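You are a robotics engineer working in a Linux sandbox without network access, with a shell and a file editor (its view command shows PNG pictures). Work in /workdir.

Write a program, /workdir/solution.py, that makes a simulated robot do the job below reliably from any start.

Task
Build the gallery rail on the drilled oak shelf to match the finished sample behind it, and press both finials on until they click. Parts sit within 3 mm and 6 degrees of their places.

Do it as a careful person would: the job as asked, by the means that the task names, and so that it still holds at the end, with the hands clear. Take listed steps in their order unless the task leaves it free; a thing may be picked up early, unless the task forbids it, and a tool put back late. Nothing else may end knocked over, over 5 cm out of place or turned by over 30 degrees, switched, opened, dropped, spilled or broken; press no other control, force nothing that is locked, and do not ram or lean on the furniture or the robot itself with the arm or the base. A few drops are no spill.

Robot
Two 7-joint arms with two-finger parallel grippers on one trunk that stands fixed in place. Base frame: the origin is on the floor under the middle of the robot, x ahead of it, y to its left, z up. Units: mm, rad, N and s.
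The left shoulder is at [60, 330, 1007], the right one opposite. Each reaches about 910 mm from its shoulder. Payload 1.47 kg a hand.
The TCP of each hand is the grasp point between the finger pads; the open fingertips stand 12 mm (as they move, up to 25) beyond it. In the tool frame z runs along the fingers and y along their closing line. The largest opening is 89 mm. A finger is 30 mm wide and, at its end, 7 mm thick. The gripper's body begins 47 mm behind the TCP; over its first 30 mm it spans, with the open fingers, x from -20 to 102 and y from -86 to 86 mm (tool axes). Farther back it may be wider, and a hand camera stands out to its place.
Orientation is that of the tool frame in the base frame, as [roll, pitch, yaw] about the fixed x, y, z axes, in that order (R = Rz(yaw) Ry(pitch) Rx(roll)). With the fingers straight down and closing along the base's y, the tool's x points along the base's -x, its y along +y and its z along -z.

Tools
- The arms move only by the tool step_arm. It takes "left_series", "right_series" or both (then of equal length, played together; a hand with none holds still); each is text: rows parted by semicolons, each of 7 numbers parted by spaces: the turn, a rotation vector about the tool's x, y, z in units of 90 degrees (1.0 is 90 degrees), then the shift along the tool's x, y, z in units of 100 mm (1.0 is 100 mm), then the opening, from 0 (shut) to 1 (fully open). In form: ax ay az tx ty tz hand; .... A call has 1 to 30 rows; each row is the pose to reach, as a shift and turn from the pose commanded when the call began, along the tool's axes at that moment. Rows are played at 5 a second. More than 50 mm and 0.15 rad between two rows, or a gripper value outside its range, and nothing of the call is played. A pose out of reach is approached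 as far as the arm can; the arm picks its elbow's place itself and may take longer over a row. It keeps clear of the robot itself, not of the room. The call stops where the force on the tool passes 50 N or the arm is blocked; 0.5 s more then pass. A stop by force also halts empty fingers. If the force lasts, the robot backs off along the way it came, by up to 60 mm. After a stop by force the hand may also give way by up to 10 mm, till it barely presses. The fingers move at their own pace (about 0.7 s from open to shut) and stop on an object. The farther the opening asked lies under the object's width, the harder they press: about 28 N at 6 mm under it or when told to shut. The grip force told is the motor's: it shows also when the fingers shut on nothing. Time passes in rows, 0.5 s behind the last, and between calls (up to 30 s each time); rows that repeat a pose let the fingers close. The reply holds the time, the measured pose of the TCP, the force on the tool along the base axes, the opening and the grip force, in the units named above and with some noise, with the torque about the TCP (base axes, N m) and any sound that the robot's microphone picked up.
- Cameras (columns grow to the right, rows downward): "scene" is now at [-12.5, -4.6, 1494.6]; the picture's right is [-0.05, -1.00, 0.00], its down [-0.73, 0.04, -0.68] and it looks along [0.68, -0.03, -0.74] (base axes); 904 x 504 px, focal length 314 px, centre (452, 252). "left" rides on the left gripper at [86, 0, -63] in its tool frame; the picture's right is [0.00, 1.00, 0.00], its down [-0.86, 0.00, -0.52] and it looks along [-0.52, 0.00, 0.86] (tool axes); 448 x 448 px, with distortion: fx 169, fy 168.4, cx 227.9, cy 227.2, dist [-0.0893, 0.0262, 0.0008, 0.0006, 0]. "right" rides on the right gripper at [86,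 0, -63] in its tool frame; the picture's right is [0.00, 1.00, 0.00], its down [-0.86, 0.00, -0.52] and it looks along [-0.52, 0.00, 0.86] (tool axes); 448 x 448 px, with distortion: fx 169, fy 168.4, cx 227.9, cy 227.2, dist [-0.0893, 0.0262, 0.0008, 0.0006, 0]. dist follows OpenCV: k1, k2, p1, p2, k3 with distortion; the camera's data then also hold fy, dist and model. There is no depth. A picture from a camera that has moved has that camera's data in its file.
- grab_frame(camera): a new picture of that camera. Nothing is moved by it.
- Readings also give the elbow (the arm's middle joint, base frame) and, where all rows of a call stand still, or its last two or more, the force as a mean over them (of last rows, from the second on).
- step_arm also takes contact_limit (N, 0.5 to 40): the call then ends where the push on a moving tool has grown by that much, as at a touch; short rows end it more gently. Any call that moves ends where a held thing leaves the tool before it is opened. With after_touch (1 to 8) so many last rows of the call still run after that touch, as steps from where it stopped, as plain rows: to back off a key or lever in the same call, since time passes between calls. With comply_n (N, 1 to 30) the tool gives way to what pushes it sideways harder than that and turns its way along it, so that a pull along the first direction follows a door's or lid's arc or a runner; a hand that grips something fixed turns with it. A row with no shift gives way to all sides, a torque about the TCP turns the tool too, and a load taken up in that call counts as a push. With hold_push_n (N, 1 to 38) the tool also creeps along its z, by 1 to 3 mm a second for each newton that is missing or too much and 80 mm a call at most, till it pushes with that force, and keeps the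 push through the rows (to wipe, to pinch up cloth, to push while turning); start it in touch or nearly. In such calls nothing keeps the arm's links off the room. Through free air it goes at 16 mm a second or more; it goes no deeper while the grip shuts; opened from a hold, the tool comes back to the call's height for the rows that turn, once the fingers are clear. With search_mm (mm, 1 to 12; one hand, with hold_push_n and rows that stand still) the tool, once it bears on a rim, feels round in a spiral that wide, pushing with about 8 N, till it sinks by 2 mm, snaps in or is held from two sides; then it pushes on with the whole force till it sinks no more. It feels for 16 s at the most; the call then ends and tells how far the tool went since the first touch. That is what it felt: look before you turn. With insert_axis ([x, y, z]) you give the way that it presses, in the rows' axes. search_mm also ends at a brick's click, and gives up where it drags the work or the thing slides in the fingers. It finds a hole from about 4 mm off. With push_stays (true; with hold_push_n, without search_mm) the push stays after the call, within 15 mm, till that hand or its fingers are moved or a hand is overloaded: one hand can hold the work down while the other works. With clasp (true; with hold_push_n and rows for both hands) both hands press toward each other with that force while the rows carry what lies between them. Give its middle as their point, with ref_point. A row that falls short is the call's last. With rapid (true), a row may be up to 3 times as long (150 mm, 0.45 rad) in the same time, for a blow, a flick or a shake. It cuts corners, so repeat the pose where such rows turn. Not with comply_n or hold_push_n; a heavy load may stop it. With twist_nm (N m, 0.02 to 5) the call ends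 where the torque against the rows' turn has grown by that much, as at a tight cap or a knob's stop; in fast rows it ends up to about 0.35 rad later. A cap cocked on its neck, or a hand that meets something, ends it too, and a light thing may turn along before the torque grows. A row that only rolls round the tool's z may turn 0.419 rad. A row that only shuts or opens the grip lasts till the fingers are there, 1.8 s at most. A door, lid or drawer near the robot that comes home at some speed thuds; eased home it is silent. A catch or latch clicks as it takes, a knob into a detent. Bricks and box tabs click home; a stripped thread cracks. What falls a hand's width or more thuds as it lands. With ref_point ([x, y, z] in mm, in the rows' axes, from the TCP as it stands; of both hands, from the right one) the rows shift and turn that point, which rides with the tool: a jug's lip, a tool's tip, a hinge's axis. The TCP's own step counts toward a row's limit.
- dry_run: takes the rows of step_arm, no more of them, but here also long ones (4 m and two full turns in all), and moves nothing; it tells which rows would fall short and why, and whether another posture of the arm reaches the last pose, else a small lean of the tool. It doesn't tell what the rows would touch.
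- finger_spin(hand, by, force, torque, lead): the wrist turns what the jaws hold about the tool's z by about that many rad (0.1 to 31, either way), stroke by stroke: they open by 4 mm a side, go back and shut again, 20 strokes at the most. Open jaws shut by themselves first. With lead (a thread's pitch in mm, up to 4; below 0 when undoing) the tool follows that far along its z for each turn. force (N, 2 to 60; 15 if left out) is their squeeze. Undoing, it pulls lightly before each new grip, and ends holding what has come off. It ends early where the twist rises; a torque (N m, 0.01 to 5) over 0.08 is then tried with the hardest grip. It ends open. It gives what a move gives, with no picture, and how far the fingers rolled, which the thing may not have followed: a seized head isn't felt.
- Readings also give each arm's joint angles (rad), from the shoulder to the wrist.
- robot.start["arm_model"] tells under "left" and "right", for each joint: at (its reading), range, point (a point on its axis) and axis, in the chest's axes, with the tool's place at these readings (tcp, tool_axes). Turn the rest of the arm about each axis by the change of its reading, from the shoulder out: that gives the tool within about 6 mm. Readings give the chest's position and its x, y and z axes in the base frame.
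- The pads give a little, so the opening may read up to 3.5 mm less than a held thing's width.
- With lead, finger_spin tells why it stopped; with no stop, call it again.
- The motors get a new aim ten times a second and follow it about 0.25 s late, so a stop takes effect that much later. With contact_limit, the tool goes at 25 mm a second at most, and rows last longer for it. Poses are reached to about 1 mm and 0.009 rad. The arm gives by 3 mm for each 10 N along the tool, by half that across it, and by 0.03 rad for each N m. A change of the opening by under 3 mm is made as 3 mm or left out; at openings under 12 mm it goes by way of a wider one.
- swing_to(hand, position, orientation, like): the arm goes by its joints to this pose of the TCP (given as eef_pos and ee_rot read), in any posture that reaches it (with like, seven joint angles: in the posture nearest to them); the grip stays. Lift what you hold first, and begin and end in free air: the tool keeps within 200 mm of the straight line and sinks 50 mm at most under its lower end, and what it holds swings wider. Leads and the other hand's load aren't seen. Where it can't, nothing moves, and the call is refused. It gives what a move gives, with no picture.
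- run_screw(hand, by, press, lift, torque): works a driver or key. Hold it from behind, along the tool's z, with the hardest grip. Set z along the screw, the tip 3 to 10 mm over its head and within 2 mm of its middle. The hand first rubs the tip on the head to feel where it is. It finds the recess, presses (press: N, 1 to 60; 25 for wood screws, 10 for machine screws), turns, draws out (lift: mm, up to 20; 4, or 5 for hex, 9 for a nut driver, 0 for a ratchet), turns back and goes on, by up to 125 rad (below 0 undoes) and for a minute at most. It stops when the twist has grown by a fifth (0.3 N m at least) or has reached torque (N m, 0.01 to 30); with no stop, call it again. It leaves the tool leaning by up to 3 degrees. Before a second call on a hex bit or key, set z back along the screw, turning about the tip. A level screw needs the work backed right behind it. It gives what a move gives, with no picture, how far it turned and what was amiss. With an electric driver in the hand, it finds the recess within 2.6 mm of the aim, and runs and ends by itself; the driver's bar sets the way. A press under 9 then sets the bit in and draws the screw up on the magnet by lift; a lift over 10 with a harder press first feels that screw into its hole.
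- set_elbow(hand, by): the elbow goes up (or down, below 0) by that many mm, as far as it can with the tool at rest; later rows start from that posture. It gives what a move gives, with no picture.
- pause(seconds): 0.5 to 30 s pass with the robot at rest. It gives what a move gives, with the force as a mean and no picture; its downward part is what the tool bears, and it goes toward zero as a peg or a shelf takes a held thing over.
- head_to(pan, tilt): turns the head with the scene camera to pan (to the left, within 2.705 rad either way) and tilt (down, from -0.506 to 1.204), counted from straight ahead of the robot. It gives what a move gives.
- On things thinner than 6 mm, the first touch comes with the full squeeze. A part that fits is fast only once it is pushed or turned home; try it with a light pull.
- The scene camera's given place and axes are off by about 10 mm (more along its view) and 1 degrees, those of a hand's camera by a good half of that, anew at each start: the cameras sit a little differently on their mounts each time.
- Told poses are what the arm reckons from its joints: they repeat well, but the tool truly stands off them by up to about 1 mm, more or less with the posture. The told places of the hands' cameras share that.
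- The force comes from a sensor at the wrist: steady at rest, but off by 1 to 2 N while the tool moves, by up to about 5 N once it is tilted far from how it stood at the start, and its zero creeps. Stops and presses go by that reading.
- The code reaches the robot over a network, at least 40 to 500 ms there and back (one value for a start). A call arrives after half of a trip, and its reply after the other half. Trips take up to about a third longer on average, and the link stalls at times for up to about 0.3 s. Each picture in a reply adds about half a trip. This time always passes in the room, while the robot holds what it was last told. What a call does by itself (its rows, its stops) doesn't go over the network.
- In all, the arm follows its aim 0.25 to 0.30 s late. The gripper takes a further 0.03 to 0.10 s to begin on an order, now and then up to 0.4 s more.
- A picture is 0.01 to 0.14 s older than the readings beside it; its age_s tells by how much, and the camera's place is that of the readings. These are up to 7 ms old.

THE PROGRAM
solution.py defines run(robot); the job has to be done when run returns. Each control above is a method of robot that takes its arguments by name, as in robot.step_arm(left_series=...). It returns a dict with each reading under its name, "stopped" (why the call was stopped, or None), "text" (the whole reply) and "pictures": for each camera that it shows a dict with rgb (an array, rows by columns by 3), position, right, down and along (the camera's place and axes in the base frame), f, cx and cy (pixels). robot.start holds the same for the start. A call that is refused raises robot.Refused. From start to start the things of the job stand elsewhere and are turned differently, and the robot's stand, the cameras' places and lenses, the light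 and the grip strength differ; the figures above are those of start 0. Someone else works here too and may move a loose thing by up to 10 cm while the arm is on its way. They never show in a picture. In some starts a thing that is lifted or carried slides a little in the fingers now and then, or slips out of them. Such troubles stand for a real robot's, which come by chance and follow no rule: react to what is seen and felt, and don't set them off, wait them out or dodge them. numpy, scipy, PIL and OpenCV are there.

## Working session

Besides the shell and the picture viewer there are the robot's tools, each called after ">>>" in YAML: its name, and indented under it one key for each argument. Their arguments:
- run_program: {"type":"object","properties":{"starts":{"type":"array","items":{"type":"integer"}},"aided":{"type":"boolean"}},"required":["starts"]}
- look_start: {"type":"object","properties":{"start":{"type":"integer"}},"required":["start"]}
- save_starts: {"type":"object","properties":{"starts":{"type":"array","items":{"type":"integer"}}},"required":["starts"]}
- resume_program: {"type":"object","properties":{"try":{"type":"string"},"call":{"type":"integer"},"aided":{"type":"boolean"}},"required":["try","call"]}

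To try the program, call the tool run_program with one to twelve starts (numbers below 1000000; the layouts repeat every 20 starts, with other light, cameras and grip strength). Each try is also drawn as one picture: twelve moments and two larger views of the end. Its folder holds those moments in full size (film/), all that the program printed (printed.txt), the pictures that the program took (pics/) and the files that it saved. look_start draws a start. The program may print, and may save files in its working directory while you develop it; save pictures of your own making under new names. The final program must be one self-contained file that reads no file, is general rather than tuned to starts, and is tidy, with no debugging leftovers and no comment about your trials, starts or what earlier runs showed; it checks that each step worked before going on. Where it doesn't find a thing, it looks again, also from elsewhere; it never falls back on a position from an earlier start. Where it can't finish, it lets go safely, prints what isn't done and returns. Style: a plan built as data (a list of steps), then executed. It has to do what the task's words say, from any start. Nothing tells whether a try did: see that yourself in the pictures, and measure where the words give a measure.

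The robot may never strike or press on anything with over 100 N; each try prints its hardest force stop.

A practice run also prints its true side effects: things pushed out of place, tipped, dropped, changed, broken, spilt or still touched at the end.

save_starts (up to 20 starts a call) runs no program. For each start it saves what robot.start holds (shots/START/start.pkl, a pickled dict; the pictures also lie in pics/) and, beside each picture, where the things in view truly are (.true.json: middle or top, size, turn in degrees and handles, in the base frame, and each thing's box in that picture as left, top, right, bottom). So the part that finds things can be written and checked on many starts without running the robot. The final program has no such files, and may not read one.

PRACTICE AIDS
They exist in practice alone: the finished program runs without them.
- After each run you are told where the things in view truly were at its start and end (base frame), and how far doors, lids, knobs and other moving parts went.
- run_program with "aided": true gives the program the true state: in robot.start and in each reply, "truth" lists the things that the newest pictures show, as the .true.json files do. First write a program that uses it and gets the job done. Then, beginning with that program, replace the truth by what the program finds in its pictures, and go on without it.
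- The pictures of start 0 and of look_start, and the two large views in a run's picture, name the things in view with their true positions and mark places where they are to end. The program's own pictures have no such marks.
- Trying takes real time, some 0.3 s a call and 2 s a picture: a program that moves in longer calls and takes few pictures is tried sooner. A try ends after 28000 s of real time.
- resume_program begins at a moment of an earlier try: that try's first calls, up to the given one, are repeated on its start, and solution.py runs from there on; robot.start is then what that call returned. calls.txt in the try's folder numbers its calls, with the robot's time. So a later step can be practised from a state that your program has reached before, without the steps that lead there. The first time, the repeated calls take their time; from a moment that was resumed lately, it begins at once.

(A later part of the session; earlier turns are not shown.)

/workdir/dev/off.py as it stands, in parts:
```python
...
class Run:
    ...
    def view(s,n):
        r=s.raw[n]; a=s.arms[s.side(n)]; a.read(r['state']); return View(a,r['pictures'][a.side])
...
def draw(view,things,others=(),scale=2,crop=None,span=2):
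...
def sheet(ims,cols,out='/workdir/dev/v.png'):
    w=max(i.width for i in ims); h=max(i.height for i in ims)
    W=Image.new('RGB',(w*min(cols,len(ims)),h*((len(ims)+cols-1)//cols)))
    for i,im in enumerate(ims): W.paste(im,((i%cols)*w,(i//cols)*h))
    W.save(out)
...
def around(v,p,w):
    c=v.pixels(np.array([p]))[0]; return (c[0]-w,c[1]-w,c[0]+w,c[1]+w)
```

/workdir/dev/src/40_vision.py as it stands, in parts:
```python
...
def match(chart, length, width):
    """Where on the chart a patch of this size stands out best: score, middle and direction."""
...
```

```bash
cd /workdir; for s in 21 26 33; do echo == $s; grep -B2 "held thing" runs/021_start$s/log.txt | cut -c1-150; done; echo; for s in 20 22 33 35 26; do echo == $s; grep -B3 "TROUBLE" runs/021_start$s/log.txt | grep -B3 "TROUBLE the [a-z ]* \(is not\|met\|did not\)" | cut -c1-170; done; python dev/view.py runs/021_start20/v02{1,2}.pkl runs/021_start35/v01{3,4}.pkl runs/021_start22/v046.pkl runs/021_start33/v04{3,4}.pkl runs/021_start26/v043.pkl -s 1 -c 4
```

```text
== 21
[c260 v28 t433] gripped 12.80 [0.4 0.4 1.1] [-0.2   0.42 -0.38 -0.1  -0.2   0.04]
[c262 v28 t437]    extra {'heard': 'thud'}
[c262 v28 t437]    STOP stopped in row 10 (left hand): the held thing left the tool; the commanded pose is now the
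--
[c379 v41 t631] gripped 20.00 [1.2 0.9 1.1] [-0.07 -0.74 -0.38  0.11  0.2  -0.1 ]
[c381 v41 t635]    extra {'heard': 'thud'}
[c381 v41 t635]    STOP stopped in row 7 (right hand): the held thing left the tool; the commanded pose is now the
== 26
[c154 v25 t237] refresh rack [ 0.01 -0.32  0.01 -0.    0.   -0.11] 0.98
[c158 v25 t242] gripped 12.80 [0.1 0.7 0.2] [-0.19 -0.21  0.03  0.08  0.1   0.08]
[c160 v25 t245]    STOP stopped in row 6 (left hand): the held thing left the tool; the commanded pose is now the 
--
[c224 v33 t340] in hand [-0.05  0.14  0.26  0.32  0.66  0.07] 0.98 at [ 0. 24.  0.]
[c226 v34 t342] refresh shelf [-0.15 -0.11  0.01 -0.    0.    0.01] 0.97
[c227 v34 t342]    STOP stopped in row 1 (left hand): the held thing left the tool; the commanded pose is now the 
== 33
[c34 v13 t75] refresh rack [ 0.05 -0.04 -0.01 -0.    0.    0.12] 0.96
[c40 v13 t86] gripped 12.80 [0.1 0.2 0.4] [ 0.29 -0.2  -0.08 -0.02 -0.03  0.25]
[c42 v13 t91]    STOP stopped in row 14 (left hand): the held thing left the tool; the commanded pose is now the
--
[c189 v26 t351] refresh rack [-0.47  0.29 -0.04 -0.   -0.    0.12] 0.97
[c193 v26 t358] gripped 12.80 [-0.2  0.4  0.5] [-0.96 -0.45 -0.46 -0.11 -0.08  0.08]
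[c195 v26 t362]    STOP stopped in row 7 (left hand): the held thing left the tool; the commanded pose is now the 

== 20
[c130 v21 t225] route 0.00 left spindle [675.66 371.16 780.62] [ 0.21 12.   -0.01] grip [-5.21  0.   57.5 ] -> [682.36  26.11 783.21] [-29.91  11.87  -0.13] final
[c132 v22 t228] refresh rack [ 0.13 -0.41 -0.01 -0.    0.   -0.12] 0.68
[c137 v22 t235] touched at 4.89 [ 0.2 -0.9  0.9]
[c137 v22 t235] TROUBLE the fingers met something above the spindle
[c139 v22 t238] ===== stand a post [-62. 180.   0.]
[c139 v22 t238] route 0.14 left post [723.81 406.87 787.6 ] [60.09  5.   -0.01] grip [-1.1 -1.9 49. ] -> [682.15 170.14 789.88] [-9.91  4.87 -0.13] final
[c141 v23 t242] refresh rack [-0.02  0.05  0.01 -0.    0.    0.17] 0.43
[c141 v23 t242] TROUBLE the rack is not where it was
== 22
[c433 v46 t754] ===== press a finial on [-62. 180.  60.]
[c433 v46 t754] route 0.92 right finial [ 606.61 -116.63  749.16] [26.9 -6.  -0. ] grip [-19.06   0.    18.2 ] -> [682.57 269.2  832.59] [10.26 82.    0.08] final
[c435 v47 t756] refresh finial [ 0.  0.  0. -0.  0.  0.] 0.00
[c435 v47 t756] TROUBLE the finial is not where it was
== 33
[c349 v43 t640] ===== press a finial on [ -62. -180.   60.]
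[c349 v43 t640] route 0.09 left finial [ 531.26 -236.38  753.49] [-47.69  20.    -0.  ] grip [-4.88  5.82 30.71] -> [ 683.24 -139.15  833.14] [-39.9   20.15   0.04] final
[c353 v44 t650] refresh finial [ 0.  0.  0. -0. -0.  0.] 0.00
[c353 v44 t650] TROUBLE the finial is not where it was
[c355 v44 t654] ===== press a finial on [-62. 180.  60.]
[c355 v44 t654] route 0.00 left finial [ 531.26 -236.38  753.49] [-47.69  10.    -0.  ] grip [-2.8   3.34 29.32] -> [682.61 220.84 833.39] [-9.9  10.15  0.04] final
[c357 v45 t656] refresh finial [ 0.  0.  0. -0. -0.  0.] 0.00
[c357 v45 t656] TROUBLE the finial is not where it was
== 35
[c41 v14 t83] in hand [-0.    0.93  0.06  0.   -0.34  0.02] 0.83 at [-36. -60.   0.]
[c41 v14 t83] in hand [-0.42  1.06  0.65  0.02 -0.62  0.04] 0.78 at [-36. -60.   0.]
[c43 v15 t85] refresh shelf [ 0.22 -0.98  0.    0.    0.   -0.09] 0.52
[c43 v15 t85] TROUBLE the shelf is not where it was
== 26
[c324 v43 t472] route 0.04 right short rail [ 770.23 -212.56  747.26] [ 4.   15.05  0.01] grip [ 3.51  0.   30.12] -> [ 744.81 -140.46  814.3 ] [-0.06 14.94 -0.05] final
[c328 v44 t480] refresh short rail [-1.17 -0.31 -1.24  0.   -0.02 -0.2 ] 0.93
[c332 v44 t485] gripped 0.00 [ 0.  -0.4 -0.1] [-0.03  0.02  0.49  0.02  0.06  0.02]
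[c332 v44 t485] TROUBLE the fingers did not close on the short rail
[c334 v44 t488] ===== lay a short rail [  0. 180.  46.]
[c334 v44 t488] route 2.33 right short rail [ 769.06 -212.87  747.28] [ 3.8  15.07  0.01] grip [-16.49  -0.    30.12] -> [762.86 -32.51 768.2 ] [-0.06 14.94 -0.05] relay
[c336 v45 t491] refresh short rail [ 0.  0. -0.  0. -0. -0.] 0.00
[c336 v45 t491] TROUBLE the short rail is not where it was
```

View /workdir/dev/v.png

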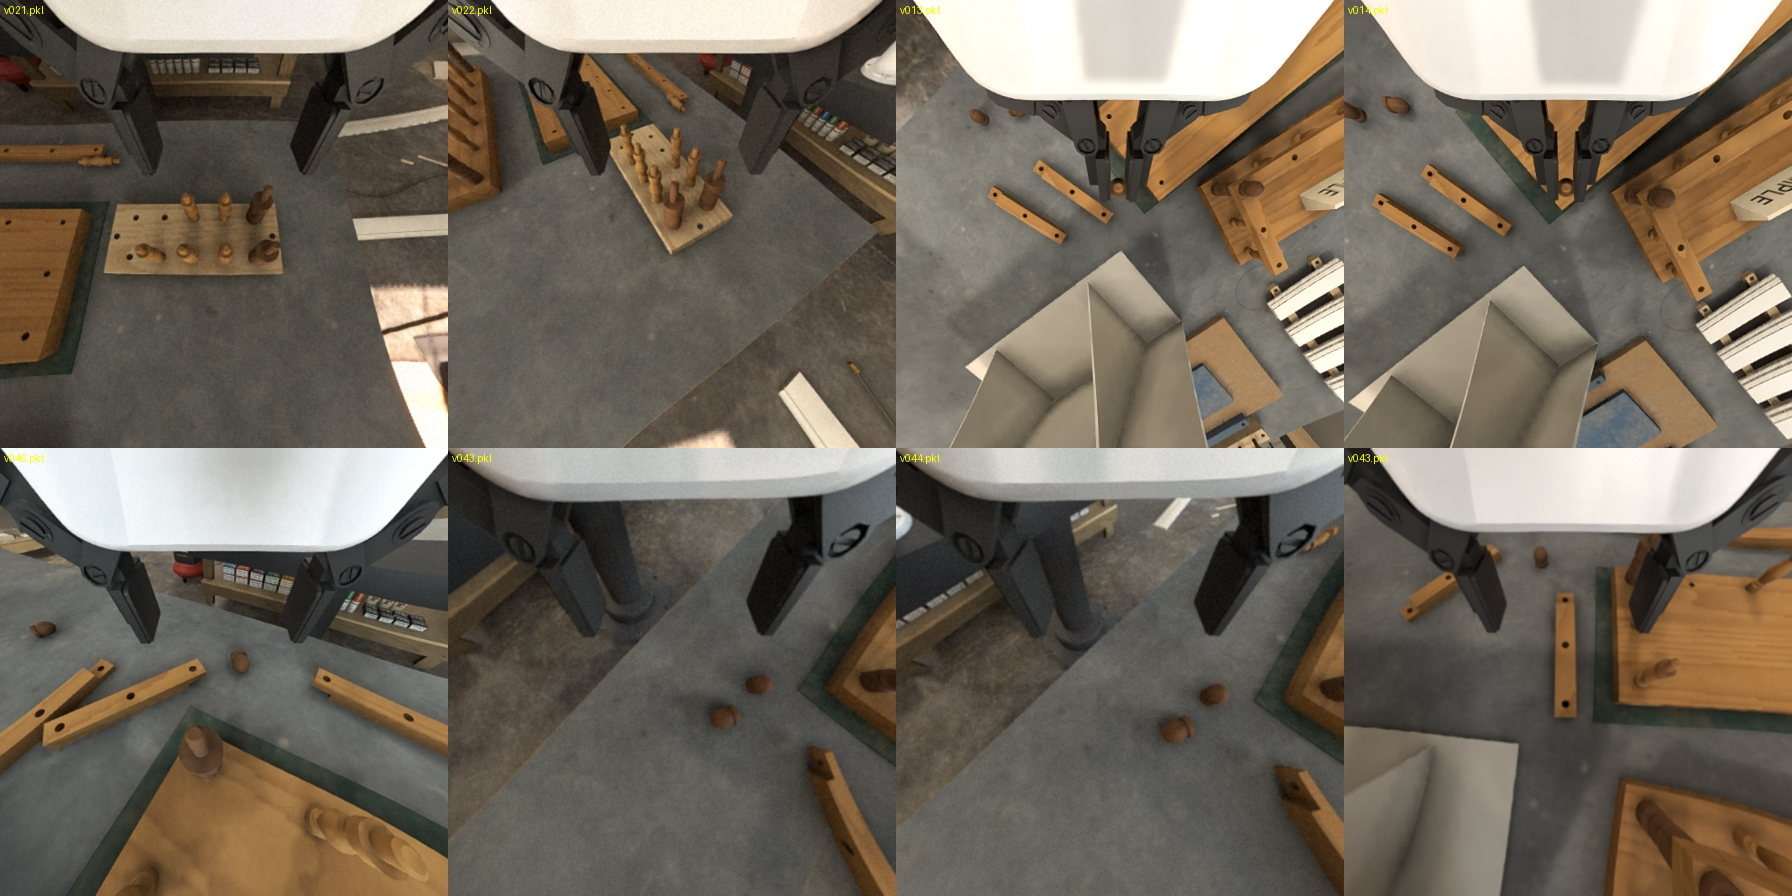

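```bash
cd /workdir/dev; cat > o10.py <<'E'
from off import *
import re
def odd(d):
    out=[]
    for l in open(d+'/log.txt'):
        m=re.match(r'\[c\d+ v(\d+) t\d+\] ODD (.*) (\[.*\]) (\S+) (\S+)',l)
        if m and eval(m[3])[2]>700: out.append((int(m[1]),m[2],np.array(eval(m[3])),float(m[4]),float(m[5])))
    return out
if __name__=='__main__':
  ims=[]
  for s,ns in ((20,(40,42)),(24,(35,39,41,43)),(26,(59,61)),(28,(35,37,39,41,43,45)),(29,(38,42,46)),(31,(63,)),(33,(57,)),(35,(57,61)),(21,(57,)),(22,(55,)),(24,(33,))):
    d=f'/workdir/runs/021_start{s}'; r=Run(d)
    for n,name,c,tilt,yaw in odd(d):
        if n in ns:
            v=r.view(n); im=draw(v,[],scale=2,crop=np.round(around(v,c,75))).rotate(180); ImageDraw.Draw(im).text((3,3),f'{s} {n} {name} {tilt}',fill=(255,255,0)); ims.append(im)
  sheet(ims,6)
E
python o10.py
```

```text
(no output)
```

View /workdir/dev/v.png

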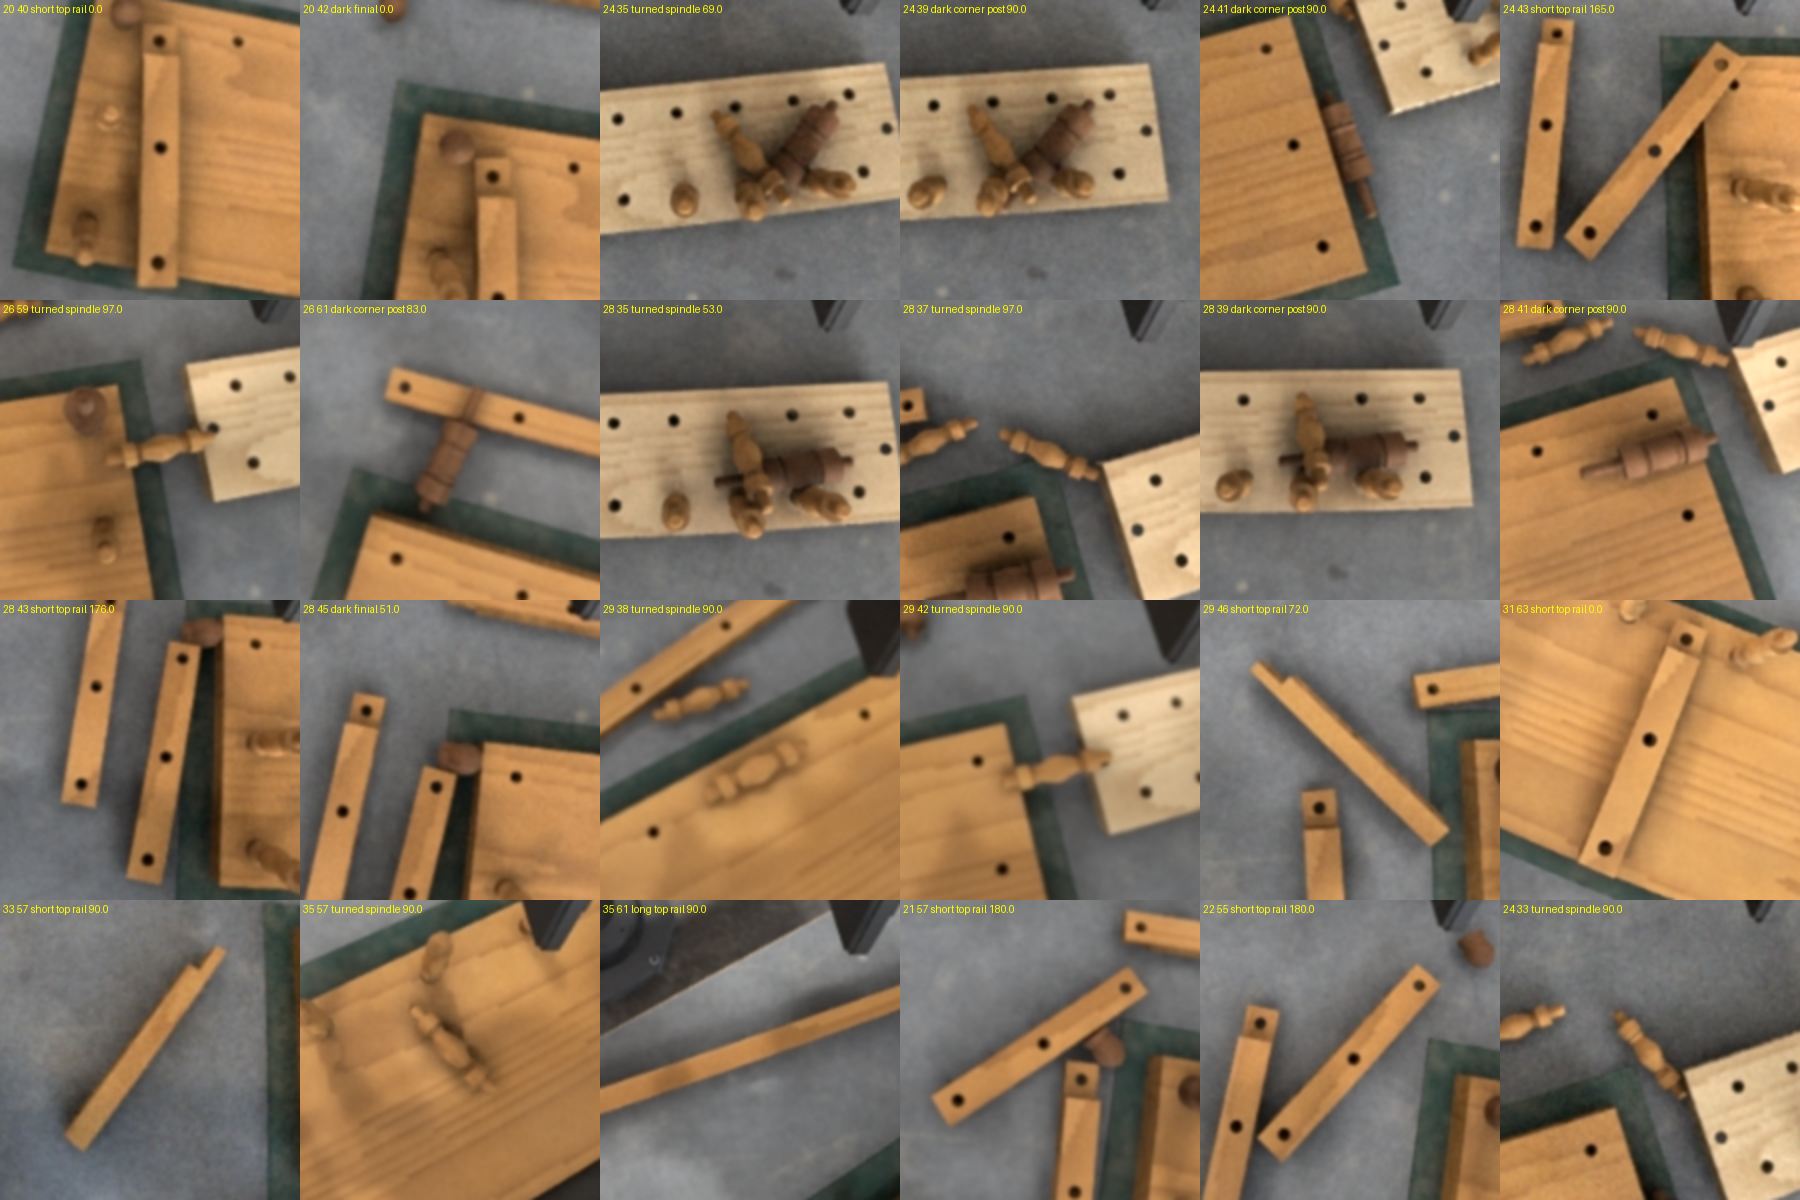

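```bash
cd /workdir/dev; cat > o11.py <<'E'
from o10 import *
ims=[]
for s,ns in ((20,(42,)),(24,(39,41)),(28,(41,)),(29,(38,)),(35,(57,))):
    d=f'/workdir/runs/021_start{s}'; r=Run(d)
    for n,name,c,tilt,yaw in odd(d):
        if n in ns:
            v=r.view(n); R,G,B=np.moveaxis(v.rgb,-1,0); row=[]
            for ch in (v.wood*1.7+30,(R-2*G+B)*3+110,(R-2*G+B)/(R+G+B+20)*900+110,np.log(np.maximum(R,5)/40)*150):
                row.append(Image.fromarray(np.clip(ch,0,255).astype(np.uint8)).convert('RGB').crop(tuple(np.round(around(v,c,75)).astype(int))).resize((300,300),Image.BICUBIC).rotate(180))
            ims.append(row)
sheet([ims[j][i] for i in range(4) for j in range(len(ims))],len(ims))
E
python o11.py
```

```text
(no output)
```

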